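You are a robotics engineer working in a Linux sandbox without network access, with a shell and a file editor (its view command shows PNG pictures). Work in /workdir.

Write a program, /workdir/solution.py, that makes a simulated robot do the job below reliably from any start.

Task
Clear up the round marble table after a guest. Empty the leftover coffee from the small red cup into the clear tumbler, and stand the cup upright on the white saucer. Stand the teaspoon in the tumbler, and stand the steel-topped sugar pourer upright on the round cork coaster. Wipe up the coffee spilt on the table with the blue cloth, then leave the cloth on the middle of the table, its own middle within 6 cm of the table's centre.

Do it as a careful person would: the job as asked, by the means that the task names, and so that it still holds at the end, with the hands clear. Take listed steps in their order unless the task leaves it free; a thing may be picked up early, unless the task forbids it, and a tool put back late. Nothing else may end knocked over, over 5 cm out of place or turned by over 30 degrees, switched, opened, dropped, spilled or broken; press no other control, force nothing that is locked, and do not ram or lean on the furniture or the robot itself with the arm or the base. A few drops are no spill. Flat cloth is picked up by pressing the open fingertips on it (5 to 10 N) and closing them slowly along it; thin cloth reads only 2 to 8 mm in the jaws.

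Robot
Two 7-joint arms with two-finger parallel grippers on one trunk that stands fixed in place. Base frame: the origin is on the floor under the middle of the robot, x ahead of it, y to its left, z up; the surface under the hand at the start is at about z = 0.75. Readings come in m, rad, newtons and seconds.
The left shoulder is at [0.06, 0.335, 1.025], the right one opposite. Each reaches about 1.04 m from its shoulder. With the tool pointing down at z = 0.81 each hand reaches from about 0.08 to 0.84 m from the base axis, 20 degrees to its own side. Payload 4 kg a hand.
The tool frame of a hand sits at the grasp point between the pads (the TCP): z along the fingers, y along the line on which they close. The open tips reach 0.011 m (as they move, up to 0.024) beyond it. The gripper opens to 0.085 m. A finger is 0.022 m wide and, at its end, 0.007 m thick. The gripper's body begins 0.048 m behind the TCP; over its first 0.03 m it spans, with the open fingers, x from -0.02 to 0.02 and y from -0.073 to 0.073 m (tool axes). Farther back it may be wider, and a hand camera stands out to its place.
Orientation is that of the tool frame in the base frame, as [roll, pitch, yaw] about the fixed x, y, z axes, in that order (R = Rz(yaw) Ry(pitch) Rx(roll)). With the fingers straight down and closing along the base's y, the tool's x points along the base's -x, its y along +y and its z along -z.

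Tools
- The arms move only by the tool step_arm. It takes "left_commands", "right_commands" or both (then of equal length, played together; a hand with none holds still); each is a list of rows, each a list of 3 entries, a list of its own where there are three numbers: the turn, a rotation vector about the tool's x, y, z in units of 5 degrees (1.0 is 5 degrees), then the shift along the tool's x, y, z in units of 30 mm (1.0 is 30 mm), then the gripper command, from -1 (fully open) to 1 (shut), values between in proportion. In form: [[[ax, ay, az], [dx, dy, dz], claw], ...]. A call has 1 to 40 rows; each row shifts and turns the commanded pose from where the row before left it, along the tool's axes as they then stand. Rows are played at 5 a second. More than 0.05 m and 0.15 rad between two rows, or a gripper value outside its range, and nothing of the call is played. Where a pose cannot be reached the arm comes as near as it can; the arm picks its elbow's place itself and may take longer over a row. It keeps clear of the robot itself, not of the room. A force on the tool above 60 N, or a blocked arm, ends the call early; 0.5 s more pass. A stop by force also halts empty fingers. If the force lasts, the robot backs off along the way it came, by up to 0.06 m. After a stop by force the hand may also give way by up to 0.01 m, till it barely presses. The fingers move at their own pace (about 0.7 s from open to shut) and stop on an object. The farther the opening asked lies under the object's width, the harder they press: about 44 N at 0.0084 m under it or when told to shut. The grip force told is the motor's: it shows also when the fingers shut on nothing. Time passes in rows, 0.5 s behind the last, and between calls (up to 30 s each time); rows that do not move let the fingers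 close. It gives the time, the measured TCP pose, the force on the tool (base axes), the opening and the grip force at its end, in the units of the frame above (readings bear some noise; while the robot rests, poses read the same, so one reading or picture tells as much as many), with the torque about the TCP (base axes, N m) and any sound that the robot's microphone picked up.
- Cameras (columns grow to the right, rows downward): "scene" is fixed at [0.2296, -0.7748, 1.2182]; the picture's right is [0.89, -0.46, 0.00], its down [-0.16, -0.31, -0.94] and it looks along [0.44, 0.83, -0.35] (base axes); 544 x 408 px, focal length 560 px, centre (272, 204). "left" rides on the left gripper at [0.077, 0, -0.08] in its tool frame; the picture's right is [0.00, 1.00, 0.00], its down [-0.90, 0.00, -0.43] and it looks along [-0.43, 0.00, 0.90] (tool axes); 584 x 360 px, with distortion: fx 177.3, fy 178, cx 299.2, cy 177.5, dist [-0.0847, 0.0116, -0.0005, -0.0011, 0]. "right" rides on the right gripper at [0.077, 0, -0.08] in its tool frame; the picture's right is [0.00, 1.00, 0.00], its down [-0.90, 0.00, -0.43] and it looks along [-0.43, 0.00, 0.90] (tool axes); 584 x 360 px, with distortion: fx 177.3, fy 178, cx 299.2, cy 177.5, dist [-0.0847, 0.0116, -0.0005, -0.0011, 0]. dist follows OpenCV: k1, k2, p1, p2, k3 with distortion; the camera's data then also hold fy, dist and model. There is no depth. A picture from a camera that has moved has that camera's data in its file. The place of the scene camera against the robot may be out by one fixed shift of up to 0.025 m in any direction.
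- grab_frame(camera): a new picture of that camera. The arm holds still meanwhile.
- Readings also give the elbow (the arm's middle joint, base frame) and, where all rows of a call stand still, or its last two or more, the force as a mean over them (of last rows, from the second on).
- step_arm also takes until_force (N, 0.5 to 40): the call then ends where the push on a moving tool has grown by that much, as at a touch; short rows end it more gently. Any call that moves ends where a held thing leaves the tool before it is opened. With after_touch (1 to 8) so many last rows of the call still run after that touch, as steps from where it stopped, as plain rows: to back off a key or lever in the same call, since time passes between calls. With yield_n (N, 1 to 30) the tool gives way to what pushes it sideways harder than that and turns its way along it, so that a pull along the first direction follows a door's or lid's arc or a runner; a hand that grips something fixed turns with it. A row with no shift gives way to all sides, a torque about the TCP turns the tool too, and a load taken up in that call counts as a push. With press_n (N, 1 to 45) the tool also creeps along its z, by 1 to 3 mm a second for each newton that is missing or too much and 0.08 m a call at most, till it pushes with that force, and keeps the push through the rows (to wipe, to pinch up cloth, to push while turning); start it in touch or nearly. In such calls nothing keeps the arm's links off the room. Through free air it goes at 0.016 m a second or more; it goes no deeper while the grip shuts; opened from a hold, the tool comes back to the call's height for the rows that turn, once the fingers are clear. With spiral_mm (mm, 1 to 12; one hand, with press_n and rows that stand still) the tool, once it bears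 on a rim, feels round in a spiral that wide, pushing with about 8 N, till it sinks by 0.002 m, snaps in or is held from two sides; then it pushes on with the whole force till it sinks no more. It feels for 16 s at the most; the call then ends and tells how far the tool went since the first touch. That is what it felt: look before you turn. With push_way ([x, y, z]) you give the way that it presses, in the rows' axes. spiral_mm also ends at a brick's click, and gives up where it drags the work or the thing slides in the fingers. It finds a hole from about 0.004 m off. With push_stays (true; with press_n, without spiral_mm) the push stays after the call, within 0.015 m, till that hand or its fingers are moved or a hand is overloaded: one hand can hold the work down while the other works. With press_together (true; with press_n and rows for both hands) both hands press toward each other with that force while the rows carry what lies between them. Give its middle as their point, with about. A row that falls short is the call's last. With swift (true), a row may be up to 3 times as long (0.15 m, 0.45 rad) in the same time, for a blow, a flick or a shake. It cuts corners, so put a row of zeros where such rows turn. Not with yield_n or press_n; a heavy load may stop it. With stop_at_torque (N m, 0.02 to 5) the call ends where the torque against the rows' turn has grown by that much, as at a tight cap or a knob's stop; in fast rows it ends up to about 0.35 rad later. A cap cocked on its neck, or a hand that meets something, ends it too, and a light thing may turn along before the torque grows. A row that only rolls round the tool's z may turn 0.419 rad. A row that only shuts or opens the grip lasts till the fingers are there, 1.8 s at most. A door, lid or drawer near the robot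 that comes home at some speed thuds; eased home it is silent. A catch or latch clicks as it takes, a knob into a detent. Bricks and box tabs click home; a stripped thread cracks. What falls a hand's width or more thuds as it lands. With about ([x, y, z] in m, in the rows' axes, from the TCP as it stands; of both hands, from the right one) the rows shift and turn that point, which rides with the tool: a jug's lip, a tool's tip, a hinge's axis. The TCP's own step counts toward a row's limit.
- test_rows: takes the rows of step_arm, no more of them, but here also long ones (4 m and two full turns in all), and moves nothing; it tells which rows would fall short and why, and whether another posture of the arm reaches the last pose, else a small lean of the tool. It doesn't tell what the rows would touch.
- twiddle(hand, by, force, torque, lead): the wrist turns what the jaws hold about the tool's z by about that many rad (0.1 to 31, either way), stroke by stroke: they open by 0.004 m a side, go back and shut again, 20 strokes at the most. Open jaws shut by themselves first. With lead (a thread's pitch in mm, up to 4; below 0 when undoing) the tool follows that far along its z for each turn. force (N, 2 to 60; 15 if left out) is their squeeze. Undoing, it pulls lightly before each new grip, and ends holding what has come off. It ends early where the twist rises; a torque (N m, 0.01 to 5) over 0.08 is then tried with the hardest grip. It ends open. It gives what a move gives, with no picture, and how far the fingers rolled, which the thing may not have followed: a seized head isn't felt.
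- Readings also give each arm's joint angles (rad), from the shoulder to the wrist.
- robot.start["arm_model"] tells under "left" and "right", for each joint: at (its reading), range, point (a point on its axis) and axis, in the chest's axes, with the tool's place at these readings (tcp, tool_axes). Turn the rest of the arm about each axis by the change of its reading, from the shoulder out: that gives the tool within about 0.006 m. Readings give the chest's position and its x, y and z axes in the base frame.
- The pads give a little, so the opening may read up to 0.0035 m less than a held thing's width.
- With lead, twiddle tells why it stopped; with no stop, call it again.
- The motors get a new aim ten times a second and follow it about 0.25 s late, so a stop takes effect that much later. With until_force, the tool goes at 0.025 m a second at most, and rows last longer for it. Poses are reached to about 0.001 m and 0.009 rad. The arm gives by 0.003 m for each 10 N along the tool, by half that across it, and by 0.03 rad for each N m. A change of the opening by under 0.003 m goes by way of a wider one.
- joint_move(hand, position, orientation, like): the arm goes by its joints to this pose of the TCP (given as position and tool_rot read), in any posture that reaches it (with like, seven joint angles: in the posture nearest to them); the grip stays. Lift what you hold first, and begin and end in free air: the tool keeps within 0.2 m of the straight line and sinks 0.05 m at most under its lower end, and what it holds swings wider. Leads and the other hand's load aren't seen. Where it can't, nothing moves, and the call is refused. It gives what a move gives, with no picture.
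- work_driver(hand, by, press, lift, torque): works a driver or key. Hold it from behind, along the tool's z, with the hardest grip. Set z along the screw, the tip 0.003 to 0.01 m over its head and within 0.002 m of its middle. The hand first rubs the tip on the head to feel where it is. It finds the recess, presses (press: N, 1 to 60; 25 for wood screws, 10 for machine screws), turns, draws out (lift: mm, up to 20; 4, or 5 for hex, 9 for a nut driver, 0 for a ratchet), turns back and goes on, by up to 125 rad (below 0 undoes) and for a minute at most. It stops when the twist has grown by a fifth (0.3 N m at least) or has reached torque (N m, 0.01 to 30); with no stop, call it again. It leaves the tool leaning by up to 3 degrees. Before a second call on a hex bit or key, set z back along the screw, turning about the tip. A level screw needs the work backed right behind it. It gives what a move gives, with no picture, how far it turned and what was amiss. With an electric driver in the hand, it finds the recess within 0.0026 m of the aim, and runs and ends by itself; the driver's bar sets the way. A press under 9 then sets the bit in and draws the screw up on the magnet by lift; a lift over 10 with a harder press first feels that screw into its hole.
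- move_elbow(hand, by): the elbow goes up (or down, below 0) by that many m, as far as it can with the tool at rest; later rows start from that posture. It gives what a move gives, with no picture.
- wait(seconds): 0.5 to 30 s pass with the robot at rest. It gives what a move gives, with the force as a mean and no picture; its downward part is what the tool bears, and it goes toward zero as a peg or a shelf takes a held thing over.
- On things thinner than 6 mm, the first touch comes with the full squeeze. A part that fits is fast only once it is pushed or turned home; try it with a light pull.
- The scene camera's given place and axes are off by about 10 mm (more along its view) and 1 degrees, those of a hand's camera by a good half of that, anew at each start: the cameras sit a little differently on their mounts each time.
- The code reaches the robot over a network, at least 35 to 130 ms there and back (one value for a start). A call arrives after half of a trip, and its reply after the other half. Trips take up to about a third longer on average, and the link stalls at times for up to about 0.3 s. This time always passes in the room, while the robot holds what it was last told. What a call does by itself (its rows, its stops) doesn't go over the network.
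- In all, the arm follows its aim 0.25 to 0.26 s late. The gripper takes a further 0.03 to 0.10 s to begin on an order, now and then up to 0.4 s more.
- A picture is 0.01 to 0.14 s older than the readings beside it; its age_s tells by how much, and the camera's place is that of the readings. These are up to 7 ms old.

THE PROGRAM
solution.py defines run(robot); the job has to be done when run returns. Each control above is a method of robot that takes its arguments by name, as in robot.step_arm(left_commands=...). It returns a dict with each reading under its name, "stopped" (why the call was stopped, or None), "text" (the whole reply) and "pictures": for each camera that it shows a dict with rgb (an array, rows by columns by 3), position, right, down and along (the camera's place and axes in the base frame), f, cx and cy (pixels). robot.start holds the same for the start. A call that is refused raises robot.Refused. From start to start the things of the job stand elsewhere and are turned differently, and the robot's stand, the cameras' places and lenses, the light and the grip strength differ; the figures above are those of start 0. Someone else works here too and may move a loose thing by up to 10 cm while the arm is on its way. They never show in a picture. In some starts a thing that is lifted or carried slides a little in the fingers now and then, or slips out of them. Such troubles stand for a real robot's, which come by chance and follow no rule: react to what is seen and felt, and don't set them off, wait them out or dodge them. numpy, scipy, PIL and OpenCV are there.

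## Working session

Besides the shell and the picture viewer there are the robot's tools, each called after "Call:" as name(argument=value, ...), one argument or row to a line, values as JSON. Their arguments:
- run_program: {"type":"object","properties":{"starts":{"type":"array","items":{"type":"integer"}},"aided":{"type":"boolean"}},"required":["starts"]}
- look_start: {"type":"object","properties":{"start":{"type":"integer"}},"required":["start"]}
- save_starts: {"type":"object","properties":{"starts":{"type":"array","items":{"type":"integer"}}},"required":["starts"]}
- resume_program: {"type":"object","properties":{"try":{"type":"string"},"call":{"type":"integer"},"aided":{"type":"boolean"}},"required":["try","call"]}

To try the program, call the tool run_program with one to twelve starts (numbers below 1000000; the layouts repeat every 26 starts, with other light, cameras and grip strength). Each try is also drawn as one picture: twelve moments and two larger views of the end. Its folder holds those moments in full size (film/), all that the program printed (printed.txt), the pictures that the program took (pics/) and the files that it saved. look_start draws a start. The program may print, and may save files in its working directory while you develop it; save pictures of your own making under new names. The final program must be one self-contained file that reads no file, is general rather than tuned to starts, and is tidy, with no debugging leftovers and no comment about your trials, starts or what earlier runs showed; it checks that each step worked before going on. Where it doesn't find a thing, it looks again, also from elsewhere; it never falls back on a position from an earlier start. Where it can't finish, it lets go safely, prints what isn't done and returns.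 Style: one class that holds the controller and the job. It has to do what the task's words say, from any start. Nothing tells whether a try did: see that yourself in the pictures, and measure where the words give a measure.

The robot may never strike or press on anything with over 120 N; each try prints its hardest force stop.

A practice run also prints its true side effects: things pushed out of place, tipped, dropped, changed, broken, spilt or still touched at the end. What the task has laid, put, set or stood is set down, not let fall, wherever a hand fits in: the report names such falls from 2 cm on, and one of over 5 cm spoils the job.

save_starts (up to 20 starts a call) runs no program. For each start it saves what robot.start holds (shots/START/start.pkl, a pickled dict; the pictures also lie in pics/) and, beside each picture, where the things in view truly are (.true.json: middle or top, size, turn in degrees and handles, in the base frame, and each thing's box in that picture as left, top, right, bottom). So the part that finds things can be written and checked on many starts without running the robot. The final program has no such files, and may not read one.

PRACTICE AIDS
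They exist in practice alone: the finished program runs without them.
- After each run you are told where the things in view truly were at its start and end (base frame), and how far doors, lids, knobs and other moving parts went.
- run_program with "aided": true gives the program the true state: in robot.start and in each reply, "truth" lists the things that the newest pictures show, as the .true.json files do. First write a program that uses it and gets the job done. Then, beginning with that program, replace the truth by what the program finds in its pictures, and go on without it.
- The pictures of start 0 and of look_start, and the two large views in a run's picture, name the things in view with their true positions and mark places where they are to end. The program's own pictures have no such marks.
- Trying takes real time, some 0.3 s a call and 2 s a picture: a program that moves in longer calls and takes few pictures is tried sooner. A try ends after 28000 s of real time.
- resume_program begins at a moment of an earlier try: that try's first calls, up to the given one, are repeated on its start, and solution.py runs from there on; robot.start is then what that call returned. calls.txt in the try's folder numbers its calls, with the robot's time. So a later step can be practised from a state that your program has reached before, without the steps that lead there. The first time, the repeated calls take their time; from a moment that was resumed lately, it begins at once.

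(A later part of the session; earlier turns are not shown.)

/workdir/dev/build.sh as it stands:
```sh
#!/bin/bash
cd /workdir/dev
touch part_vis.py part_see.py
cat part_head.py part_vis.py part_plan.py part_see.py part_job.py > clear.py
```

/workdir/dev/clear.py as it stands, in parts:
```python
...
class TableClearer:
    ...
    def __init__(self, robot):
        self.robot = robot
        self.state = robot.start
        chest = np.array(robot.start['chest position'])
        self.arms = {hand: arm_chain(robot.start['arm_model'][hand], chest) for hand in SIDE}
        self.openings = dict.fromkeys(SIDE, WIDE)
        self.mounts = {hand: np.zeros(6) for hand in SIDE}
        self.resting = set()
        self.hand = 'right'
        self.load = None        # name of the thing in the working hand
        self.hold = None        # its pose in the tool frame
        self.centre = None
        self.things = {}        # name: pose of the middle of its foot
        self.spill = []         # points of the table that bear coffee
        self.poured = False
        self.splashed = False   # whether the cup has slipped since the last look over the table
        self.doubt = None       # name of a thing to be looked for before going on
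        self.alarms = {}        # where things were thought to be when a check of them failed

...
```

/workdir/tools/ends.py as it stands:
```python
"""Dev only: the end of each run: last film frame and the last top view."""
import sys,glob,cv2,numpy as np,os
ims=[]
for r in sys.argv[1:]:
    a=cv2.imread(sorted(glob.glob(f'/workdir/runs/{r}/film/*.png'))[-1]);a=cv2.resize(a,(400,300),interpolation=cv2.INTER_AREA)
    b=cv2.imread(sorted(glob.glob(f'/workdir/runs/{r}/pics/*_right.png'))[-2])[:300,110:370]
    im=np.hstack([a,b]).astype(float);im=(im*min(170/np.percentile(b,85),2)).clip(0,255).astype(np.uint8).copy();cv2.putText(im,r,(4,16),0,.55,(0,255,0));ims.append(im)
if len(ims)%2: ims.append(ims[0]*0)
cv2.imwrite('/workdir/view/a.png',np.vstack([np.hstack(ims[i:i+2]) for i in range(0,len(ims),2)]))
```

```bash
cd /workdir; sed -n 960,1440p dev/clear.py
```

```text
    def follow_load(self, frames, view):
        """See whether the load has slid in the fingers, and set tool poses so that it still goes the same way."""
        if self.load not in TOPS:
            return frames
        to_load = np.linalg.inv(self.tool() @ self.hold)
        close = Record(**{**vars(view), 'position': placed(to_load, view.position),
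                          'axes': view.axes @ to_load[:3, :3].T, 'clear': np.ones_like(view.clear)})
        between_pads = level_grid(np.zeros(3), 0.04, 0.002).reshape(-1, 3) @ self.hold[[0, 2, 1], :3]
        slide, merit = best_fit([close], PATTERNS[TOPS[self.load]], between_pads)
        if merit < 1.15 or np.linalg.norm(slide[:3, 3]) < 0.009:
            return frames
        print(f'The {self.load} has slid {1000 * np.linalg.norm(slide[:3, 3]):.0f} mm in the fingers.')
        before, self.hold = self.hold, self.hold @ slide
        return [frame @ before @ np.linalg.inv(self.hold) for frame in frames]

    def follow(self, name, frames, words, view=None):
        """Look at a thing from here, and set poses that were made for its last place to where it is now."""
        view = view or self.look()
        frames = self.follow_load(frames, view)
        expected, seen = self.things[name], self.sighting(name, view)
        self.insist(name, seen is not None, words)
        if seen is None:
            return frames
        self.things[name] = seen
        if np.linalg.norm(gap(expected, seen)[1]) > 14 * DEG:
            raise RuntimeError(f'the {name} is turned otherwise than it seemed')
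        return [seen @ np.linalg.inv(expected) @ frame for frame in frames]

    def cloth_is_below(self):
        """Whether the middle of the cloth's last place is still blue."""
        view = self.look()
        pixels = project(view, placed(self.things['cloth'], level_grid(0.01 * Z, 1, 0.2) * [0.05, 0.025, 1]))
        clear = sample(view.clear, pixels)
        return (clear * sample(view.maps['blue'], pixels)).sum() >= 0.75 * clear.sum()

    def find_spill(self, views):
        """Note sizeable patches of coffee anywhere, and faint remains about where some was before."""
        views, grid = self.unblocked(views), level_grid(self.centre, TABLE_RADIUS, CELL)
        wet = patch_sizes(views, 'coffee', grid) > 5 * FEW_DROPS
        if len(self.spill):
            near = cKDTree(self.spill).query(grid, distance_upper_bound=0.06)[0] < np.inf
            stained = near & (patch_sizes(views, 'stain', grid) > 0)
            wet |= stained & (stained.sum() > FEW_DROPS)
        self.spill = grid[wet]

    def look_over(self):
        """Look over the whole table for the things and for coffee; return the things not found."""
        views = self.scan()
        missing = self.locate(views, self.loose())
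        self.find_spill(views)
        self.splashed = False
        return missing

    def survey(self):
        """Place the table, correct the cameras by its rim, and find the things and the spill."""
        views = [self.view_of(hand, self.robot.start['pictures'][hand]) for hand in SIDE]
        self.find_table(views)
        views = [self.read(view) for view in views] + self.scan()
        self.calibrate(views)
        for again in (True, False):
            missing = self.locate(views, self.loose())
            self.find_spill(views)
            if not again or (len(self.spill) and not missing):
                break
            views += self.scan(30)

    def cup_is_empty(self):
        """Whether the floor of the held cup shows instead of black coffee."""
        view = self.look()
        self.follow_load([], view)
        floor = placed(self.tool() @ self.hold, np.array([arc(radius, 0.008, 12) for radius in (0.004, 0.008, 0.012)]))
        return sample(view.maps['black'], project(view, floor)).mean() < 0.25

    # ------------------------------------------------- ways to do each errand

    def viewing(self, point, azimuth):
        """Poses high over the table that have a point in view, facing about one way; a load is kept upright."""
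        def options(route):
            if not self.load:
                for swivel in np.arange(-120, 121, 20) * DEG:
                    high = pose((FREE_Z + 0.02) * Z, leaning(azimuth + swivel, 20 * DEG))
                    yield [vantage(high, point)], 3 * abs(swivel)
            else:
                yield [route.pose, raised(route.pose, FREE_Z)], 20
                level = route.hold[:3, :3].T
                for swivel, drop in product(np.array([-20, 0, 20]) * DEG, (0, 0.04, 0.08)):
                    axes = turn((azimuth + swivel - azimuth_of(level[:, 0])) * Z) @ level
                    goal = vantage(pose((FREE_Z - drop) * Z, axes), point)
                    yield [raised(route.pose, goal[2, 3]), goal], 3 * abs(swivel) + 12 * drop
        return stage_of(options, self.openings[self.hand], load=self.load)

    def grasping_round(self, name):
        """Slanting grasps across the cup, with the handle clear of the fingers, or across the pourer's neck."""
        def options(route):
            frame = self.things[name]
            if name == 'cup':
                ways = [(azimuth_of(frame[:, 0]) + offset * DEG, ((offset + 90) % 180 - 90) ** 2 / 1500)
                        for offset in (-46, -32, -16, 0, 16, 32, 46, 146, 162, 180, 198, 214)]
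            else:
                ways = [(azimuth * DEG, 0) for azimuth in range(-120, 121, 24)]
            for (azimuth, cost), tilt in product(ways, GRIP_TILTS[name]):
                grasp = pose(frame[:3, 3] + GRIP_HEIGHT[name] * Z, leaning(azimuth, tilt * DEG), 0.005 * Z)
                yield [backed(grasp, 0.1), grasp], cost + max(40 - tilt, 0) / 10
        return stage_of(options, WIDE, takes=name, ignore=[name, 'saucer' if name == 'cup' else 'coaster'])

    def grasping_spoon(self):
        """Grasps from above across the handle, leaning aside where something stands close."""
        def options(route):
            frame = self.things['spoon']
            point = frame[:3, 3] + SPOON_GRIP * frame[:3, 0]
            for flip in (0, np.pi):
                for roll, pitch in product((0, -8, 8, -14, 14, -20, 20), (0, -12, 12)):
                    axes = frame[:3, :3] @ turn(np.array([roll, pitch, 0]) * DEG) @ leaning(flip, 0)
                    grasp = pose(point + 0.003 * Z, axes, fingertip_reach(SPOON_OPENING) * Z)
                    above = backed(grasp, 0.1)
                    cost = (roll ** 2 + 3 * pitch ** 2) / 100
                    yield [vantage(shifted(above, 0.02 * Z), frame[:3, 3]), above, grasp], cost
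        return stage_of(options, SPOON_OPENING, takes='spoon', ignore=['spoon', 'cloth'])

    def grasping_cloth(self):
        """Pinches in the middle of the cloth, across its length if that can be."""
        def options(route):
            frame = self.things['cloth']
            for offset, lean in product(np.arange(0, 360, 30) * DEG, CLOTH_LEANS[:3]):
                grasp = pose(frame[:3, 3] + 0.02 * Z, leaning(azimuth_of(frame[:, 0]) + offset, 0) @ turn(lean))
                above = shifted(grasp, 0.17 * Z)
                yield [vantage(above, frame[:3, 3]), above, grasp], 2 * abs(np.sin(offset)) + 12 * np.linalg.norm(lean)
        return stage_of(options, WIDE, takes='cloth', ignore=['cloth'])

    def tipping(self):
        """Ways to tip the cup about its lip, with neither handle nor finger under the stream."""
        def options(route):
            rim = self.things['tumbler'][:3, 3] + TUMBLER_RIM[1] * Z
            facing = azimuth_of(route.pose[:, 2])
            handle = azimuth_of((route.pose @ route.hold)[:, 0])
            to_tool = np.linalg.inv(route.hold)
            for offset in np.array([-56, -28, 0, 28, 56]) * DEG:
                side = facing + offset - handle
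                if abs(wrapped(side)) < 38 * DEG:
                    continue
                lip = CUP_RIM[0] * heading(side) + CUP_RIM[1] * Z
                for swivel in np.arange(-150, 151, 25) * DEG:
                    way = heading(facing + offset + swivel)
                    upright = turn((handle + swivel) * Z)
                    hinge = np.cross(Z, way)
                    tips = [pose(rim + height * Z - 0.013 * way, turn(angle * DEG * hinge) @ upright, lip) @ to_tool
                            for angle, height in POUR_ARC]
                    yield [raised(route.pose, tips[0][2, 3]), vantage(tips[0], rim), *tips], 0
        return stage_of(options, 0.06, load='cup')

    def righting(self):
        """Back along the arc that the cup was tipped on."""
        return stage_of(lambda route: [(route.legs[-1][-2:1:-1], 0)], 0.06, load='cup')

    def seating(self, name, base):
        """Ways to carry the load upright and lower it onto the saucer or the coaster."""
        def options(route):
            point = self.things[base][:3, 3] + SEAT_HEIGHT * Z
            yaw = azimuth_of((route.pose @ route.hold)[:, 0])
            for swivel in np.arange(-160, 161, 20) * DEG:
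                down = pose(point, turn((yaw + swivel) * Z)) @ np.linalg.inv(route.hold)
                for lift in (0.06, 0.11, 0.16):
                    above = shifted(down, lift * Z)
                    yield [raised(route.pose, above[2, 3]), vantage(above, point), above, down], 5 * lift
        return stage_of(options, 0.06, load=name, ignore=[base])

    def parking(self):
        """Ways to set the load down on a free, dry spot, near where it was taken from if that can be."""
        def options(route):
            origin = self.things[self.load]
            yaw = azimuth_of((route.pose @ route.hold)[:, 0])
            for point in level_grid(np.array([*origin[:2, 3], TABLE_Z]), 0.24, 0.04).reshape(-1, 3):
                wet = len(self.spill) and np.linalg.norm(self.spill - point, axis=1).min() < 0.08
                if wet or np.linalg.norm(point - self.centre) > TABLE_RADIUS - 0.06:
                    continue
                for swivel in (0, wrapped(azimuth_of(origin[:, 0]) - yaw), -0.6, 0.6):
                    down = pose(point, turn((yaw + swivel) * Z)) @ np.linalg.inv(route.hold)
                    above = shifted(down, 0.12 * Z)
                    yield [raised(route.pose, above[2, 3]), above, down], 15 * apart(down @ route.hold, origin)
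        return stage_of(options, self.width(), load=self.load)

    def dipping(self):
        """Ways to lower the spoon bowl first into the tumbler, leaning away from where the cloth will work."""
        def options(route):
            floor = self.things['tumbler'][:3, 3] + TUMBLER_FLOOR * Z
            busy = np.vstack([self.spill, self.centre])
            to_tool = np.linalg.inv(route.hold)
            for yaw in np.arange(-180, 180, 15) * DEG:
                level = pose(floor + 0.15 * Z, turn(yaw * Z)) @ to_tool
                down = pose(floor + 0.01 * heading(yaw), turn(yaw * Z) @ turn(73 * DEG * Y), SPOON_TIP) @ to_tool
                room = np.linalg.norm(busy - (floor - 0.06 * heading(yaw)), axis=1).min()
                leg = [raised(route.pose, level[2, 3]), vantage(level, floor + 0.06 * Z), shifted(down, 0.11 * Z), down]
                yield leg, 25 * max(0.13 - room, 0)
        return stage_of(options, 0.01, load='spoon', ignore=['tumbler'])

    def wiping(self, wet):
        """Ways to set the cloth down and rub it broadside to and fro over much of the coffee."""
        middles = np.unique(((wet - wet.mean(0)) / 0.02).round(), axis=0) * 0.02 + wet.mean(0)
        cloth = np.array(LOADS['cloth'])
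        boxes = self.boxes(name for name in self.things if name != 'cloth')
        rubs = []
        for yaw, shape, middle in product(np.arange(0, 360, 30) * DEG, [*RUBS, -RUBS[0]], middles):
            axes = turn(yaw * Z)
            track = middle + shape @ axes.T
            room = (box_distances(track[:, None] + cloth[:, :3] @ axes.T, boxes) - cloth[:, 3:]).min(initial=1)
            if room > 0.003 and np.linalg.norm(track - self.centre, axis=1).max() < TABLE_RADIUS - 0.03:
                shares = rubbed(wet, track, axes)
                if (shares > 0.5).sum() > FEW_DROPS / 2:
                    rubs.append((shares.sum(), yaw, track))
        rubs.sort(key=lambda rub: -rub[0])

        def options(route):
            for (count, yaw, track), lean in product(rubs[:800 if self.load else 110], CLOTH_LEANS[:3]):
                strokes = [pose(point + WIPE_HEIGHT * Z, leaning(yaw, 0) @ turn(lean)) for point in track]
                cost = 20 * (1 - count / rubs[0][0]) + 6 * np.linalg.norm(lean)
                yield [raised(route.pose, FREE_Z), raised(strokes[0], FREE_Z), *strokes], cost
        return stage_of(options, 0.012, load='cloth')

    def laying(self):
        """Ways to lay the cloth down at or near the table's centre."""
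        def options(route):
            spots = np.vstack([np.zeros(3), *(arc(reach, 0, 8)[1:] for reach in (0.018, 0.034, 0.046, 0.13))])
            yaws = azimuth_of(route.pose[:, 0]) + np.arange(-150, 151, 30) * DEG
            for yaw, spot, lean in product(yaws, spots, CLOTH_LEANS):
                down = pose(self.centre + spot + WIPE_HEIGHT * Z, leaning(yaw, 0) @ turn(lean))
                cost = 2000 * spot @ spot + 4 * np.linalg.norm(lean)
                yield [raised(route.pose, FREE_Z), raised(down, FREE_Z), down], cost
        return stage_of(options, CLOTH_RELEASE, load='cloth')

    def leaving(self, opening, ignore):
        """Back off along the fingers, then up."""
        def options(route):
            away = backed(route.pose, 0.1)
            yield [away, raised(away, FREE_Z)], 0
        return stage_of(options, opening, ignore=ignore)

    # ---------------------------------------------------------------- errands

    def approach(self, name, stages, toward=0):
        """Go to where the best route has a thing in view, and return the rest of the route set to where it now is."""
        route = self.plan(stages, self.hand_for(self.things[name][:3, 3] + toward))
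        self.begin(route)
        if not self.load:
            self.set_fingers(stages[0].opening)
        seen_from = 2 if self.load else 1
        self.move(route.legs[0][:seen_from], **self.gait())
        view = self.look()
        for other in TALL:
            if other not in (name, self.load) and self.shown(other, [view]):
                self.insist(other, self.sighting(other, view) is not None, f'is not seen beside the {name}')
        return self.follow(name, route.legs[0][seen_from:], 'is not where it was', view)

    def gait(self):
        """Speed for the load in hand."""
        if self.load == 'cup' and not self.poured:
            return {'pace': 0.025, 'eased': True}
        return {'pace': 0.035, 'eased': True} if self.load else {'pace': 0.04}

    def grip(self, name, rows=1, **options):
        """Shut the fingers on a thing and note how it lies in them."""
        opening = self.openings[self.hand]
        self.set_fingers(0, rows, **options)
        if not GRIP_WIDTHS[name][0] < self.width() < GRIP_WIDTHS[name][1]:
            self.set_fingers(opening)
            raise self.trouble(name, 'was missed by the fingers')
        self.load, self.hold = name, self.hold_of(name, self.tool())

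    def release(self, opening, height, rows=1):
        """Note that the load rests at some height over the table, open the fingers and draw them back."""
        frame = self.tool() @ self.hold
        self.things[self.load] = pose(np.array([*frame[:2, 3], TABLE_Z + height]), turn(azimuth_of(frame[:, 0]) * Z))
        self.load = None
        self.set_fingers(opening, rows)
        self.move([backed(self.tool(), 0.1)], pace=0.02, eased=True)

    def pick_round(self, name, later):
        grasp, = self.approach(name, [self.grasping_round(name), *later])
        self.move([backed(grasp, 0.055)], pace=0.03)
        grasp, = self.follow(name, [grasp], 'is not before the fingers')
        if self.touch(grasp, 4):
            raise self.trouble(name, 'was met early by a finger')
        self.follow(name, [], 'is not between the fingers')
        self.grip(name)

    def lower(self, above, down):
        """Bring the load down until it touches, and tell whether it did."""
        self.move([above, shifted(down, 0.03 * Z)], **self.gait())
        return self.touch(shifted(down, -0.02 * Z), 3)

    def lower_onto(self, base, stages):
        """Bring the load down on or in another thing, which has to be met at the right height."""
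        above, down = self.approach(base, stages)
        if not self.lower(above, down):
            raise self.trouble(base, f'is not under the {self.load}')
        off = abs(self.tool()[2, 3] - down[2, 3])
        self.insist(base, off < CONTACT_SLACK[base], f'meets the {self.load} at the wrong height')

    def stand_on(self, name, base):
        """Stand the load on the saucer or the coaster and see where both are then."""
        self.lower_onto(base, [self.seating(name, base), self.leaving(WIDE, [name, base])])
        self.release(WIDE, SEAT_HEIGHT)
        view = self.look()
        for thing in (name, base):
            self.follow(thing, [], 'is not where it was left', view)

    def pour(self, later):
        """Tip the cup over the tumbler, let it run out, right it again and look into it."""
        tips = self.approach('tumbler', [self.tipping(), self.righting(), *later])
        self.move(tips[:1], **self.gait())
        try:
            self.move(tips[1:3], pace=0.014)
            tips = self.follow('tumbler', tips, 'is not under the lip')
            self.move(tips[3:], pace=0.03)     # a slow trickle would run down the outside of the cup
            self.state = self.robot.wait(seconds=1.5)
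        finally:
            reached = np.argmin([np.linalg.norm(gap(self.tool(), frame)[1]) for frame in tips])
            self.move(tips[:max(reached, 1)][::-1], pace=0.024)
        self.poured = self.cup_is_empty()

    def clear_cup(self):
        later = [self.seating('cup', 'saucer'), self.leaving(WIDE, ['cup', 'saucer'])]
        if not self.load:
            self.pick_round('cup', later if self.poured else [self.tipping(), self.righting(), *later])
        if not self.poured:
            self.pour(later)
        if not self.poured:
            raise RuntimeError('there is still coffee in the cup')
        self.stand_on('cup', 'saucer')

    def pick_spoon(self, later):
        above, grasp = self.approach('spoon', [self.grasping_spoon(), *later])
        self.move([above, backed(grasp, 0.012)], pace=0.03)
        if not self.touch(shifted(backed(grasp, -0.003), -0.008 * Z), 3):
            raise RuntimeError('the fingers did not reach the table')
        self.insist('spoon', self.sighting('spoon', self.look()) is not None, 'is not between the fingers')
        if abs(grasp[2, 1]) > 0.05:
            # Leaning fingers rise from the table as they near each other.
            self.set_fingers(0.014)
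            self.touch(shifted(self.tool(), -0.007 * Z), 3)
        self.travel([shifted(self.tool(), 0.0003 * Z)])
        self.grip('spoon')
        self.move([backed(self.tool(), 0.09)], pace=0.02, eased=True)

    def clear_spoon(self):
        later = [self.dipping(), self.leaving(SPOON_OPENING, ['spoon', 'tumbler'])]
        if not self.load:
            self.pick_spoon(later)
        self.lower_onto('tumbler', later)
        self.release(SPOON_OPENING, 0)
        if not self.spoon_stands([self.look()]):
            raise self.trouble('spoon', 'is not seen standing in the tumbler')

    def clear_pourer(self):
        if not self.load:
            self.pick_round('pourer', [self.seating('pourer', 'coaster'), self.leaving(WIDE, ['pourer', 'coaster'])])
        self.stand_on('pourer', 'coaster')

    def pick_cloth(self):
        """Pinch up the cloth, with the hand on the side where most of the work lies."""
        later, toward = [self.laying()], 0
        if len(self.spill):
            later, toward = [self.wiping(self.spill), *later], self.spill.mean(0) - self.centre
        above, grasp = self.approach('cloth', [self.grasping_cloth(), *later], toward)
        self.move([above, shifted(grasp, 0.025 * Z)])
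        if not self.touch(shifted(grasp, -0.015 * Z), 4):
            raise RuntimeError('the fingers did not reach the cloth')
        self.insist('cloth', self.cloth_is_below(), 'is not under the fingers')
        self.set_fingers(WIDE, 3, press_n=7)
        self.grip('cloth', 12, press_n=7)

    def wipe(self):
        """Rub over the coffee part by part, as far as this hand can get at it."""
        wet = self.spill
        while len(wet) > FEW_DROPS and (route := self.search(self.hand, [self.wiping(wet)], False)):
            lift, above, *strokes = route.legs[0]
            self.move([lift])
            if not self.lower(above, strokes[0]):
                raise RuntimeError('the cloth did not reach the table')
            sunk = self.tool()[2, 3] - strokes[0][2, 3]
            self.travel([shifted(stroke, sunk * Z) for stroke in strokes[1:]], pace=0.012, press_n=6)
            self.check_load()
            track = np.array(strokes)[:, :3, 3] - WIPE_HEIGHT * Z
            wet = wet[rubbed(wet, track, turn(azimuth_of(above[:, 0]) * Z)) < 0.25]

    def clear_spill(self):
        """Pinch up the cloth, wipe what coffee there is, lay the cloth in the middle and look over the table."""
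        if not self.load:
            if self.splashed:
                self.look_over()
            self.pick_cloth()
        self.wipe()
        lift, above, down = self.plan([self.laying()]).legs[0]
        self.move([lift])
        self.lower(above, down)
        self.release(CLOTH_RELEASE, 0, 5)
        if 'cloth' in self.look_over():
            raise self.trouble('cloth', 'is not where it was left')

    # ---------------------------------------------------------------- the job

    def seated(self, name, base):
        return self.load != name and apart(self.things[name], self.things[base]) < 0.02

    def tidy(self):
        """Whether the spill is gone and the cloth lies in the middle."""
        off_centre = np.linalg.norm(self.things['cloth'][:3, 3] - self.centre)
        return self.load != 'cloth' and not len(self.spill) and off_centre < 0.053

    def get_clear(self):
        """Raise the working hand from whatever it was at, and open it unless it holds something."""
        if not self.load and self.tool()[2, 3] < 0.9:
            self.travel([backed(self.tool(), 0.07)], pace=0.02)
        self.travel([raised(self.tool(), FREE_Z)], pace=0.02)
        if not self.load:
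            self.set_fingers(WIDE)

    def put_back(self):
        """Set the load down on the table."""
        opening = min(self.width() + 0.025, WIDE)
        lift, above, down = self.plan([self.parking(), self.leaving(opening, [self.load])]).legs[0]
        self.move([lift], **self.gait())
        self.lower(above, down)
        self.release(opening, 0)

    def start_afresh(self):
        """Empty the hand and look over the whole table again."""
        if self.load:
            self.put_back()
        self.look_over()

    def safely(self, step, *arguments):
        """Do a step and tell whether it went through; after trouble the hand is drawn clear."""
        try:
            step(*arguments)
            return True
        except (RuntimeError, self.robot.Refused) as trouble:
            print(f'Trouble: {trouble}.')
            self.get_clear()
            return False

    def unknown(self, errand):
        """The things that have to be looked for before an errand can be judged or done."""
        return [name for name in self.loose()
                if name == self.doubt or (name in errand.things and name not in self.things)]

    def done(self, errand):
        return not self.unknown(errand) and errand.holds()

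    def attempt(self, errand):
        unknown, self.doubt = self.unknown(errand), None
        for name in unknown:
            self.seek(name)
        if not self.done(errand):
            errand.do()

    def run(self):
        errands = [
            Record(words='empty the cup and stand it on the saucer', things=['cup', 'tumbler', 'saucer'],
                   do=self.clear_cup, holds=lambda: self.poured and self.seated('cup', 'saucer')),
            Record(words='stand the teaspoon in the tumbler', things=['spoon', 'tumbler'],
                   do=self.clear_spoon, holds=lambda: 'standing spoon' in self.things),
            Record(words='stand the sugar pourer on the coaster', things=['pourer', 'coaster'],
                   do=self.clear_pourer, holds=lambda: self.seated('pourer', 'coaster')),
            Record(words='wipe up the spill and leave the cloth in the middle', things=['cloth'],
                   do=self.clear_spill, holds=self.tidy)]
        tries = {errand.words: ATTEMPTS for errand in errands}
        if self.safely(self.survey):
            # The last errand ends with a look over the whole table, so a second round mends what that shows.
            for errand in errands + errands:
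                while tries[errand.words] and self.load in (None, errand.things[0]) and not self.done(errand):
                    tries[errand.words] -= 1
                    if not self.safely(self.attempt, errand) and not (self.doubt and tries[errand.words]):
                        self.safely(self.start_afresh)
        for hand in SIDE:
            self.safely(self.rest, hand)
        undone = [errand.words for errand in errands if not self.done(errand)]
        print('Not done: ' + '; '.join(undone) + '.' if undone else 'The table is cleared.')


def run(robot):
    TableClearer(robot).run()
```

```bash
cd /workdir/dev; nproc; sed -n 1,80p fuzz.py; echo ------; sed -n 1,60p rand.py
```

```text
2
"""Dev only: the kinematic stand-in with checks that fail at random."""
from fake import *
import traceback
class Fuzz(Dry):
    def bad(s,p,what):
        if s.rng.random()<p*P: s.events.append(what);return True
        return False
    def sighting(s,name,view): return None if s.bad(.12,'see '+name) else s.things[name]
    def cloth_is_below(s): return not s.bad(.15,'below')
    def cup_is_empty(s): return not s.bad(.15,'empty')
    def locate(s,views,wanted):
        missing=[]
        for n in wanted:
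            if s.bad(.15,'locate '+n): missing.append(n)
            elif n not in s.things: s.things[n]=s.lost[n]
            s.lost[n]=s.things.get(n,s.lost.get(n))
        return missing
    def spoon_stands(s,v):
        if 'spoon' not in s.things or apart(s.things['spoon'],s.things['tumbler'])>.05 or s.bad(.15,'stands'): return False
        return super().spoon_stands(v)
    def lower(s,above,down):
        s.move([above,shifted(down,(.012 if s.bad(.15,'height') else 0)*Z)]);return not s.bad(.05,'no contact')
    def check_load(s):
        if s.load in('spoon','cloth') and s.bad(.04,'slip '+s.load): s.state=dict(s.state);s.state[s.hand+'_gripper_width']=0
        super().check_load()
    def survey(s): super().survey();s.lost=dict(s.things)
    def find_spill(s,*a):
        if not s.bad(.2,'wet'): s.spill=[]
P=float(os.environ.get('P',1))
os.makedirs('/tmp/fake%d'%os.getpid(),exist_ok=True);os.chdir('/tmp/fake%d'%os.getpid())
for a in sys.argv[2:]:
    n=int(a);f=Fake(n%13,int(sys.argv[1]),n);j=Fuzz(f);j.rng=np.random.default_rng(n);j.events=[];out=io.StringIO()
    try:
        with contextlib.redirect_stdout(out): j.run()
    except Exception: print(n,'CRASH',traceback.format_exc()[-700:])
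    L=out.getvalue().strip().split('\n');fails=[l.split('FAILED')[1].strip() for l in open('log.txt') if 'FAILED' in l]
    print(n,L[-1][:90],'| held' if j.load else '',j.events if 'cleared' not in L[-1] else len(j.events),sorted(set(fails)) or '',[l for l in set(L[:-1]) if 'short' in l] or '',flush=True)
------
"""Dev only: the planner on made-up layouts within the ranges seen."""
from fake import *
import traceback
RANGE={'espresso cup':((-.12,-.36),(.03,-.09),.045),'tumbler':((-.26,-.27),(.03,-.02),.04),'saucer':((.02,-.28),(.24,-.1),.075),'teaspoon':((-.3,-.27),(0,-.05),.045),'sugar pourer':((-.03,.14),(.18,.37),.035),'coaster':((-.01,.04),(.28,.29),.05)}
def layout(n):
    f=Fake(n%13);rng=np.random.default_rng(n);C=np.array(f.T['round marble table']['top']);done={}
    while len(done)<6:
        done={}
        for k,(lo,hi,r) in RANGE.items():
            for _ in range(50):
                p=rng.uniform(lo,hi)
                ok=.08<np.linalg.norm(p)<.4-r-.002 and all(np.linalg.norm(p-q)>r+RANGE[o][2]+(.01 if 'teaspoon' in(k,o) else .03) for o,q in done.items())
                ok=ok and box_distances(np.array([*p,0]),np.array([(.247,0,0,.06,.115,0,1),(-.177,.147,-.75,.09,.08,0,1),(-.28,-.045,0,0,0,.045,1)])).min()>r+(.005 if k in('teaspoon','coaster') else .03)
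                if ok: done[k]=p;break
    for k,p in done.items():
        f.T[k]['centre']=[*(C[:2]+p),f.T[k]['centre'][2]]
        if k in('espresso cup','teaspoon'): f.T[k]['yaw']=rng.uniform(-180,180)
    f.start['truth']=list(f.T.values());return f,done
if __name__=='__main__':
  os.makedirs('/tmp/fake%d'%os.getpid(),exist_ok=True);os.chdir('/tmp/fake%d'%os.getpid())
  import clear;clear.ATTEMPTS=2
  for a in sys.argv[1:]:
    n=int(a);f,done=layout(n);j=Dry(f);out=io.StringIO()
    try:
        with contextlib.redirect_stdout(out): j.run()
    except Exception: print(n,'CRASH',traceback.format_exc()[-700:])
    L=out.getvalue().strip().split('\n');log=open('log.txt').read().split('\n');fails=[l.split('FAILED')[1].strip() for l in log if 'FAILED' in l]
    costs=[float(l.split('cost ')[1].split()[0]) for l in log if 'cost' in l and ('grasping' in l)]
    print(n,'OK' if 'cleared' in L[-1] else L[-1][:70],costs,[l.split()[-1] for l in log if 'cloth off' in l][-1:],sorted(set(fails)) or '',{k[:3]:(p*1e3).round().astype(int).tolist() for k,p in done.items()} if fails or 'cleared' not in L[-1] else '',flush=True)
```

```bash
cd /workdir/dev; export OMP_NUM_THREADS=1; (timeout 540 python fuzz.py 1 $(seq 100 111) > /tmp/fz1.txt 2>&1 &) ; timeout 540 python rand.py $(seq 300 313) > /tmp/rd1.txt 2>&1; sleep 5; cut -c1-260 /tmp/fz1.txt; echo; cut -c1-260 /tmp/rd1.txt
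```

```text
100 The table is cleared.  7  
101 The table is cleared.  3  
102 The table is cleared.  4  
103 CRASH te in routes for leg, cost in stage.options(route)), 65 * beam))
                                         ~~~~~~~~~~~~~^^^^^^^
  File "/workdir/dev/clear.py", line 1145, in options
    busy = np.vstack([self.spill, self.centre])
    return _nx.concatenate(arrs, 0, dtype=dtype, casting=casting)
           ~~~~~~~~~~~~~~~^^^^^^^^^^^^^^^^^^^^^^^^^^^^^^^^^^^^^^^
ValueError: all the input array dimensions except for the concatenation axis must match exactly, but along dimension 1, the array at index 0 has size 0 and the array at index 1 has size 3

103 Trouble: the saucer is not where it was left.  ['empty', 'locate spoon', 'see cup', 'see cup', 'see tumbler', 'locate tumbler', 'height', 'locate coaster', 'see saucer']  
104 The table is cleared.  3  
105 The table is cleared.  1  
106 CRASH te in routes for leg, cost in stage.options(route)), 65 * beam))
                                         ~~~~~~~~~~~~~^^^^^^^
  File "/workdir/dev/clear.py", line 1145, in options
    busy = np.vstack([self.spill, self.centre])
    return _nx.concatenate(arrs, 0, dtype=dtype, casting=casting)
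           ~~~~~~~~~~~~~~~^^^^^^^^^^^^^^^^^^^^^^^^^^^^^^^^^^^^^^^
ValueError: all the input array dimensions except for the concatenation axis must match exactly, but along dimension 1, the array at index 0 has size 0 and the array at index 1 has size 3

106 Trouble: the saucer is not where it was left.  ['see cup', 'locate cup', 'empty', 'locate pourer', 'wet', 'see cup', 'locate cup', 'locate cup', 'locate pourer', 'see saucer']  
107 CRASH te in routes for leg, cost in stage.options(route)), 65 * beam))
                                         ~~~~~~~~~~~~~^^^^^^^
  File "/workdir/dev/clear.py", line 1145, in options
    busy = np.vstack([self.spill, self.centre])
    return _nx.concatenate(arrs, 0, dtype=dtype, casting=casting)
           ~~~~~~~~~~~~~~~^^^^^^^^^^^^^^^^^^^^^^^^^^^^^^^^^^^^^^^
ValueError: all the input array dimensions except for the concatenation axis must match exactly, but along dimension 1, the array at index 0 has size 0 and the array at index 1 has size 3

107 Trouble: the cup is not where it was left.  ['empty', 'locate cloth', 'locate coaster', 'see cup', 'height', 'see cup']  
108 Not done: stand the teaspoon in the tumbler; wipe up the spill and leave the cloth in the   ['see cup', 'see cup', 'see tumbler', 'stands', 'locate cloth', 'locate spoon', 'locate cup', 'locate coaster', 'wet', 'locate pourer', 'locate coaster', 'locate cl
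109 The table is cleared.  6  

300 OK [5.94, 4.03, 2.56, 1.84] ['0.0']  
301 OK [6.84, 3.0, 1.96, 4.6] ['0.034']  
302 OK [5.89, 1.79, 2.24, 2.9] ['0.0']  
303 OK [6.02, 2.39, 3.52, 3.33] ['0.0']  
304 OK [8.12, 7.17, 2.02, 2.1] ['0.0']  
305 OK [7.48, 2.47, 2.18, 1.94] ['0.0']  
306 Not done: wipe up the spill and leave the cloth in the middle. [5.81, 1.75, 2.16, 14.24, 14.13] ['0.061']  {'esp': [-111, -279], 'tum': [24, -265], 'sau': [70, -110], 'tea': [-195, -191], 'sug': [-3, 185], 'coa': [46, 69]}
307 OK [6.06, 3.02, 2.24, 8.91, 17.74] ['0.043']  
308 OK [8.58, 2.23, 2.78, 4.12] ['0.026']  
309 OK [7.44, 3.29, 2.2, 1.82] ['0.0']  
310 OK [5.84, 9.21, 2.04, 2.64] ['0.015']  
311 OK [6.06, 3.04, 2.03, 2.4] ['0.018']  
312 OK [7.28, 5.17, 1.99, 8.36] ['0.0']  
313 OK [5.32, 1.98, 2.18, 5.92] ['0.032']  
```

```bash
cd /workdir; sed -i 's/        self.spill = \[\]         # points of the table that bear coffee/        self.spill = np.empty((0, 3))   # points of the table that bear coffee/' dev/part_*.py; sed -i 's/s.spill=\[\]/s.spill=np.empty((0,3))/' dev/fuzz.py; bash dev/build.sh; grep -n "self.spill = np.empty" dev/clear.py; cat dev/aided.py | head -90; cat tools/per.sh; cat solution.py
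```

```text
534:        self.spill = np.empty((0, 3))   # points of the table that bear coffee
"""Dev only: perception replaced by the truth."""
import sys,time,pickle
sys.path.insert(0,'/workdir/dev')
import numpy as np
from clear import *
np.set_printoptions(precision=3,suppress=True,linewidth=200)
NAMES={'espresso cup':'cup','tumbler':'tumbler','saucer':'saucer','teaspoon':'spoon','sugar pourer':'pourer','coaster':'coaster','microfibre cloth':'cloth'}
def frame_of(t):
    n=NAMES[t['name']]
    if n=='cloth':
        c=np.array(t['corners']);e=[c[1]-c[0]+c[2]-c[3],c[2]-c[1]+c[3]-c[0]];e=max(e,key=np.linalg.norm)
        return pose([*t['centre'][:2],TABLE_Z],turn(azimuth_of(e)*Z))
    c=np.array(t['centre'])-(n=='cup')*.012*heading(t['yaw']*DEG)
    return pose([*c[:2],t['foot_top_z'][0] if n in('cup','pourer') else TABLE_Z],turn((t['yaw']*DEG if n in('cup','spoon') else 0)*Z))
class Logged:
    """Robot wrapper that logs calls and keeps the pictures with the truth."""
    def __init__(s,robot,owner=None):
        s.robot=robot;s.start=robot.start;s.Refused=robot.Refused;s.f=open('log.txt','w');s.shots=[];s.state=robot.start;s.n=0;s.owner=owner
    def log(s,*a): print(*a,file=s.f,flush=True)
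    def __getattr__(s,name):
        def call(**kw):
            s.n+=1
            try: r=getattr(s.robot,name)(**kw)
            except s.Refused as e:
                s.log(s.n,name,'REFUSED',e);raise
            who='<'.join(sys._getframe(i).f_code.co_name for i in range(2,6) if sys._getframe(i).f_code.co_name not in('travel','<lambda>','attempt','run','<listcomp>'))
            if name=='grab_frame':
                o=s.owner
                s.shots.append(dict(n=s.n,who=who,camera=kw['camera'],pic=r['pictures'][kw['camera']],truth=r.get('truth'),state={k:v for k,v in s.state.items() if k not in('pictures','truth','arm_model')},load=o.load,hold=o.hold,things=dict(o.things),hand=o.hand,centre=o.centre,mounts=dict(o.mounts),spill=o.spill))
                o.note(r)
                s.log(s.n,'picture',kw['camera'],who,[(t['name'].split()[-1],t.get('centre'),t.get('yaw'),t.get('tilt')) for t in r.get('truth') or [] if t['name'] in NAMES and s.changed(t)])
                return r
            s.state=r;h=kw.get('hand') or ('left' if 'left_commands' in kw else 'right' if 'right_commands' in kw else s.owner.hand)
            s.log(s.n,name,h,len(kw.get(h+'_commands',[])),who,{k:v for k,v in kw.items() if k in('until_force','press_n')},'t',r['time_s'],'p',r[h+'_position'],'F',r[h+'_wrist_force'],'w',r[h+'_gripper_width'],r[h+'_gripper_force'],'q',np.round(r[h+'_joint angles'],2),(r['stopped'] or '')[:70],[l for l in r['text'].split('\n') if not l.startswith(('left','right','chest','time','stopped'))] or '')
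            return r
        return call
    seen=None
    def changed(s,t):
        if s.seen is None: s.seen={}
        k=(t.get('centre'),t.get('yaw'),t.get('tilt'));c=s.seen.get(t['name'])!=k;s.seen[t['name']]=k;return c
    def save(s):
        pickle.dump(dict(start=s.start,shots=s.shots),open('shots.pkl','wb'))
class Verbose:
    def say(s,*a): s.robot.log('   ',*a)
    def plan(s,stages,near=None):
        t=time.process_time()
        try: r=super().plan(stages,near)
        except RuntimeError:
            s.say('PLAN FAILED',[x.options.__qualname__.split('.')[1] for x in stages]);raise
        s.say('plan',[x.options.__qualname__.split('.')[1] for x in stages],r.hand,'cost %.2f'%r.cost,'entry' if r.entry else 'direct','cpu %.1f'%(time.process_time()-t),[(round(azimuth_of(l[-1][:,2] if abs(l[-1][2,2])<.999 else l[-1][:,0])/DEG),round(np.arccos(np.clip(-l[-1][2,2],-1,1))/DEG)) for l in r.legs])
        # clearance and joint margin of the first leg
        arm=s.arms[r.hand];q=np.array([r.entry[1] if r.entry else s.joints(r.hand)]);P=r.entry[0] if r.entry else s.tool(r.hand)
        hold=s.hold if s.load else np.eye(4);room=np.inf;Q=[]
        for g in r.legs[0]:
            sh,sp=gap(P,g)
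            for k in range(1,9):
                q,_=inverse(arm,q,advanced(P,sh*k/8,sp*k/8)[None],3);Q.append(q[0]);room=np.minimum(room,s.clearances(r.hand,q,stages[0],hold[None])[0])
            P=g
        names=['wall','other','own','post']+[n for n in s.things if n not in (stages[0].load,*stages[0].ignore)]+['table']
        Q=np.array(Q);m=np.minimum(Q-arm.low,arm.high-Q).min(0)
        s.say('      room',{n:int(v*1000) for n,v in zip(names,room) if v<.03},'margin',{j+1:round(float(v),2) for j,v in enumerate(m) if v<.3})
        return r
import clear
MERITS=[]
_bf=clear.best_fit
def _logged_fit(views,look,spots):
    f,m=_bf(views,look,spots);MERITS.append(round(float(m),2));return f,m
clear.best_fit=_logged_fit
class Watched(Verbose,TableClearer):
    """The real perception; the truth is only written to the log."""
    def __init__(s,robot):
        s.T={};super().__init__(Logged(robot,s));s.note(robot.start)
    def note(s,r):
        for t in r.get('truth') or []: s.T[NAMES.get(t['name'],t['name'])]=t
    def err(s,n,f):
        if f is None: return 'NONE'
        if n not in s.T or n not in NAMES.values(): return str(f[:2,3].round(3))
        g=frame_of(s.T[n]);e='%.0f,%.0f'%tuple((f-g)[:2,3]*1e3)
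        return e+(' y%.0f'%(wrapped(azimuth_of(f[:,0])-azimuth_of(g[:,0]))/DEG) if n in('cup','spoon') else '')
    def fit(s,name,views,reach):
        MERITS.clear();f=super().fit(name,views,reach);s.fits.append('%s %s %s'%(name[:3],s.err(name,f),'/'.join(map(str,MERITS))));return f
    fits=[]
    def told(s,what,r): s.say(what,r,'|',' | '.join(s.fits));s.fits=[];return r
    def locate(s,views,wanted): return s.told('LOCATE %d'%len(views),super().locate(views,wanted))
    def sighting(s,name,view): r=super().sighting(name,view);s.told('SEEN',r is not None);return r
    def cloth_is_below(s): return s.told('BELOW',super().cloth_is_below())
    def lower(s,above,down): r=super().lower(above,down);s.say('CONTACT',s.load,r,round((s.tool()[2,3]-down[2,3])*1e3,1));return r
    def search(s,hand,stages,thorough):
        t=time.process_time();r=super().search(hand,stages,thorough)
        if len(stages)==1 and 'wiping' in stages[0].options.__qualname__: s.say('RUB',r and ('%.1f'%r.cost,r.legs[0][3][:2,3].round(3),round(azimuth_of(r.legs[0][3][:,0])/DEG)),'cpu %.1f'%(time.process_time()-t))
#!/bin/bash
# usage: per.sh run... : perception lines
for r in "$@"; do echo "== $r"; grep -E "LOCATE|SEEN|BELOW|CONTACT|EMPTY|STANDS|SPILL|INHAND|TROUBLE|REFUSED|FAILED" /workdir/runs/$r/log.txt | sed "s/'//g; s/  */ /g; s/SEEN True | //; s/UNDISTURBED True |/U/; s/INHAND/H/; s/ tilt / t/; s/ yaw / y/; s/\. / /g; s/\.\]/]/" | tr '\n' ';' | cut -c1-${W:-2500}; echo; done
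import sys;sys.path.insert(0,'/workdir/dev')
from aided import run
```

Call:
run_program(
  starts=[78,79,81,83,85,87],
  aided=true,
)

```text
start 78: the program ran to its end; ended at 317 s after 124 calls; force stops 0; side effects: none; picture: runs/039_start78/film.png
truly, at the start (base frame, m): espresso cup middle [0.608, -0.295, 0.778], turned 150.0 degrees; tumbler middle [0.618, -0.113, 0.796], turned 118.0 degrees; saucer middle [0.773, -0.195, 0.76], turned -6.0 degrees; teaspoon middle [0.461, -0.126, 0.757], turned -157.0 degrees; sugar pourer middle [0.739, 0.284, 0.817], turned -174.0 degrees; coaster middle [0.611, 0.222, 0.753], turned 6.0 degrees; microfibre cloth middle [0.426, 0.197, 0.757]; round marble table top [0.603, 0.05, 0.75], turned -90.0 degrees
truly, at the end (base frame, m): espresso cup middle [0.767, -0.191, 0.784], turned -169.0 degrees; tumbler middle [0.618, -0.113, 0.796], turned 118.0 degrees; saucer middle [0.773, -0.195, 0.76], turned -6.0 degrees; teaspoon middle [0.628, -0.121, 0.817], turned 141.0 degrees; sugar pourer middle [0.611, 0.225, 0.823], turned 167.0 degrees; coaster middle [0.611, 0.222, 0.753], turned 6.0 degrees; microfibre cloth middle [0.61, 0.032, 0.768]; round marble table top [0.603, 0.05, 0.75], turned -90.0 degrees
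Trouble: the cloth is not under the fingers.
The table is cleared.
cpu 68 s

start 79: the program ran to its end; ended at 324 s after 141 calls; force stops 0; side effects: none; picture: runs/039_start79/film.png
truly, at the start (base frame, m): espresso cup middle [0.55, -0.228, 0.778], turned -134.0 degrees; tumbler middle [0.407, -0.092, 0.796], turned -21.0 degrees; saucer middle [0.829, -0.15, 0.76], turned 91.0 degrees; teaspoon middle [0.625, 0.014, 0.757], turned 165.0 degrees; sugar pourer middle [0.776, 0.341, 0.817], turned 20.0 degrees; coaster middle [0.676, 0.219, 0.753], turned -173.0 degrees; microfibre cloth middle [0.476, 0.247, 0.757]; round marble table top [0.653, 0.1, 0.75], turned -90.0 degrees
truly, at the end (base frame, m): espresso cup middle [0.828, -0.155, 0.784], turned -118.0 degrees; tumbler middle [0.407, -0.092, 0.796], turned -21.0 degrees; saucer middle [0.829, -0.15, 0.76], turned 91.0 degrees; teaspoon middle [0.402, -0.08, 0.817], turned -57.0 degrees; sugar pourer middle [0.677, 0.221, 0.823], turned -1.0 degrees; coaster middle [0.676, 0.219, 0.753], turned -173.0 degrees; microfibre cloth middle [0.638, 0.074, 0.771]; round marble table top [0.653, 0.1, 0.75], turned -90.0 degrees
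Trouble: the spoon is not in the fingers.
Trouble: the pourer is not where it was.
The pourer has slid 9 mm in the fingers.
The table is cleared.
cpu 65 s

start 81: the program ran to its end; ended at 280 s after 109 calls; force stops 0; side effects: none; picture: runs/039_start81/film.png
truly, at the start (base frame, m): espresso cup middle [0.588, -0.256, 0.778], turned -130.0 degrees; tumbler middle [0.573, -0.111, 0.796], turned -50.0 degrees; saucer middle [0.826, -0.163, 0.76], turned 3.0 degrees; teaspoon middle [0.326, -0.079, 0.757], turned 11.0 degrees; sugar pourer middle [0.606, 0.218, 0.817], turned 81.0 degrees; coaster middle [0.872, 0.249, 0.753], turned 84.0 degrees; microfibre cloth middle [0.426, 0.197, 0.757]; round marble table top [0.603, 0.05, 0.75], turned -90.0 degrees
truly, at the end (base frame, m): espresso cup middle [0.821, -0.167, 0.784], turned -125.0 degrees; tumbler middle [0.573, -0.111, 0.796], turned -50.0 degrees; saucer middle [0.826, -0.163, 0.76], turned 3.0 degrees; teaspoon middle [0.57, -0.099, 0.817], turned -75.0 degrees; sugar pourer middle [0.87, 0.25, 0.823], turned 100.0 degrees; coaster middle [0.872, 0.249, 0.753], turned 84.0 degrees; microfibre cloth middle [0.61, 0.048, 0.773]; round marble table top [0.603, 0.05, 0.75], turned -90.0 degrees
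The table is cleared.
cpu 59 s

start 83: the program ran to its end; ended at 290 s after 118 calls; force stops 0; side effects: none; picture: runs/039_start83/film.png
truly, at the start (base frame, m): espresso cup middle [0.548, -0.243, 0.778], turned -56.0 degrees; tumbler middle [0.513, 0.018, 0.796], turned -85.0 degrees; saucer middle [0.801, -0.217, 0.76], turned -104.0 degrees; teaspoon middle [0.515, -0.073, 0.757], turned -10.0 degrees; sugar pourer middle [0.77, 0.341, 0.817], turned -176.0 degrees; coaster middle [0.843, 0.247, 0.753], turned -3.0 degrees; microfibre cloth middle [0.476, 0.197, 0.757]; round marble table top [0.653, 0.05, 0.75], turned -90.0 degrees
truly, at the end (base frame, m): espresso cup middle [0.806, -0.225, 0.784], turned -111.0 degrees; tumbler middle [0.513, 0.017, 0.796], turned -86.0 degrees; saucer middle [0.801, -0.217, 0.76], turned -104.0 degrees; teaspoon middle [0.504, 0.029, 0.818], turned -80.0 degrees; sugar pourer middle [0.842, 0.246, 0.823], turned -177.0 degrees; coaster middle [0.843, 0.247, 0.753], turned -3.0 degrees; microfibre cloth middle [0.657, 0.046, 0.774]; round marble table top [0.653, 0.05, 0.75], turned -90.0 degrees
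Trouble: the spoon is not seen standing in the tumbler.
The table is cleared.
cpu 58 s

start 85: the program ran to its end; ended at 278 s after 110 calls; force stops 0; side effects: none; picture: runs/039_start85/film.png
truly, at the start (base frame, m): espresso cup middle [0.626, -0.133, 0.778], turned -77.0 degrees; tumbler middle [0.59, 0.043, 0.796], turned 18.0 degrees; saucer middle [0.819, -0.134, 0.76], turned 68.0 degrees; teaspoon middle [0.443, -0.135, 0.757], turned 6.0 degrees; sugar pourer middle [0.721, 0.448, 0.817], turned -17.0 degrees; coaster middle [0.67, 0.285, 0.753], turned 114.0 degrees; microfibre cloth middle [0.476, 0.247, 0.757]; round marble table top [0.653, 0.1, 0.75], turned -90.0 degrees
truly, at the end (base frame, m): espresso cup middle [0.818, -0.14, 0.784], turned -117.0 degrees; tumbler middle [0.59, 0.043, 0.796], turned 18.0 degrees; saucer middle [0.819, -0.134, 0.76], turned 68.0 degrees; teaspoon middle [0.587, 0.055, 0.817], turned -76.0 degrees; sugar pourer middle [0.669, 0.283, 0.823], turned -37.0 degrees; coaster middle [0.67, 0.285, 0.753], turned 114.0 degrees; microfibre cloth middle [0.682, 0.127, 0.77]; round marble table top [0.653, 0.1, 0.75], turned -90.0 degrees
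The table is cleared.
cpu 56 s

start 87: the program ran to its end; ended at 272 s after 106 calls; force stops 0; side effects: none; picture: runs/039_start87/film.png
truly, at the start (base frame, m): espresso cup middle [0.711, -0.058, 0.778], turned -83.0 degrees; tumbler middle [0.601, -0.119, 0.796], turned -112.0 degrees; saucer middle [0.869, -0.21, 0.76], turned -7.0 degrees; teaspoon middle [0.492, -0.179, 0.757], turned 81.0 degrees; sugar pourer middle [0.711, 0.213, 0.817], turned 70.0 degrees; coaster middle [0.803, 0.321, 0.753], turned -91.0 degrees; microfibre cloth middle [0.526, 0.197, 0.757]; round marble table top [0.703, 0.05, 0.75], turned -90.0 degrees
truly, at the end (base frame, m): espresso cup middle [0.884, -0.209, 0.784], turned 6.0 degrees; tumbler middle [0.601, -0.119, 0.796], turned -112.0 degrees; saucer middle [0.869, -0.21, 0.76], turned -7.0 degrees; teaspoon middle [0.611, -0.127, 0.817], turned 141.0 degrees; sugar pourer middle [0.805, 0.32, 0.823], turned 94.0 degrees; coaster middle [0.803, 0.321, 0.753], turned -91.0 degrees; microfibre cloth middle [0.708, 0.049, 0.772]; round marble table top [0.703, 0.05, 0.75], turned -90.0 degrees
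The table is cleared.
cpu 54 s
```

```bash
cd /workdir; grep -n -B6 -A6 "BELOW False" runs/039_start78/log.txt | cut -c1-330; echo; grep -n -A3 "STANDS" runs/039_start83/log.txt | cut -c1-250 | head -20; python tools/ends.py 039_start78 039_start79 039_start81 039_start83 039_start85 039_start87
```

```text
136-77 step_arm left 6 play<move<approach {} t 194.5 p [0.3997, 0.2218, 0.9396] F [0.3, -0.4, 0.2] w 0.0853 0.0 q [ 0.08  0.26 -0.28  1.95  0.08  0.94  0.36]  
137-78 picture left look<look<approach<pick_cloth []
138-    SEEN True | clo -9,-2 
139-79 step_arm left 5 play<move<pick_cloth {} t 196.2 p [0.4218, 0.1943, 0.7911] F [-0.2, 0.0, -1.0] w 0.0853 0.1 q [ 0.21  0.6  -0.2   2.03  0.22  0.53  0.17]  
140-80 step_arm left 10 play<touch<pick_cloth {'until_force': 4} t 198.8 p [0.4159, 0.1954, 0.7682] F [0.4, 0.2, 3.6] w 0.0853 0.1 q [ 0.25  0.64 -0.16  2.08  0.24  0.44  0.14] stopped in row 10 (left hand): the force on the tool changed by as muc 
141-81 picture left look<look<cloth_is_below<cloth_is_below [('cloth', [0.425, 0.197, 0.757], None, None)]
142:    BELOW False | 
143-    TROUBLE RuntimeError('the cloth is not under the fingers')
144-82 step_arm left 4 play<get_clear<safely {} t 200.3 p [0.4151, 0.1951, 0.8372] F [0.5, -0.1, -0.5] w 0.0853 0.1 q [ 0.2   0.49 -0.22  2.03  0.19  0.64  0.19]  
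145-83 step_arm left 9 play<get_clear<safely {} t 202.7 p [0.417, 0.1984, 0.9997] F [0.1, 0.4, 0.2] w 0.0853 0.2 q [ 0.13  0.23 -0.28  1.76  0.08  1.15  0.3 ]  
146-84 step_arm left 1 play<set_fingers<get_clear<safely {} t 203.4 p [0.4171, 0.1984, 0.9999] F [0.1, 0.0, -0.7] w 0.0853 0.1 q [ 0.13  0.23 -0.28  1.76  0.08  1.16  0.3 ]  
147-    plan ['viewing'] left cost 0.35 direct cpu 0.1 [(-55, 20)]
148-          room {} margin {}

104:    STANDS [0.97] False | 
105-    TROUBLE RuntimeError('the spoon is not seen standing in the tumbler')
106-59 step_arm right 4 play<get_clear<safely {} t 140.1 p [0.5539, -0.1443, 0.8968] F [0.1, -0.4, 0.2] w 0.028 0.2 q [-0.67  1.46 -1.2   1.3  -0.03  1.19  1.89]  
107-60 step_arm right 6 play<get_clear<safely {} t 141.8 p [0.5542, -0.1441, 1.0004] F [0.2, 0.4, 0.5] w 0.028 0.1 q [-0.68  1.3  -1.27  1.3  -0.11  1.26  1.77]  
--
123:    STANDS [0.96] True | 
124-    plan ['grasping_round', 'seating', 'leaving'] left cost 2.02 entry cpu 2.7 [(0, 40), (0, 40), (0, 40)]
125-          room {} margin {}
126-69 joint_move right 0 swing<rest<use<begin {} t 170.1 p [0.2996, -0.42, 1.0499] F [0.3, 1.7, -0.9] w 0.0853 0.1 q [ 0.76 -0.89  0.79  2.26  0.41  1.    0.3 ]  
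```

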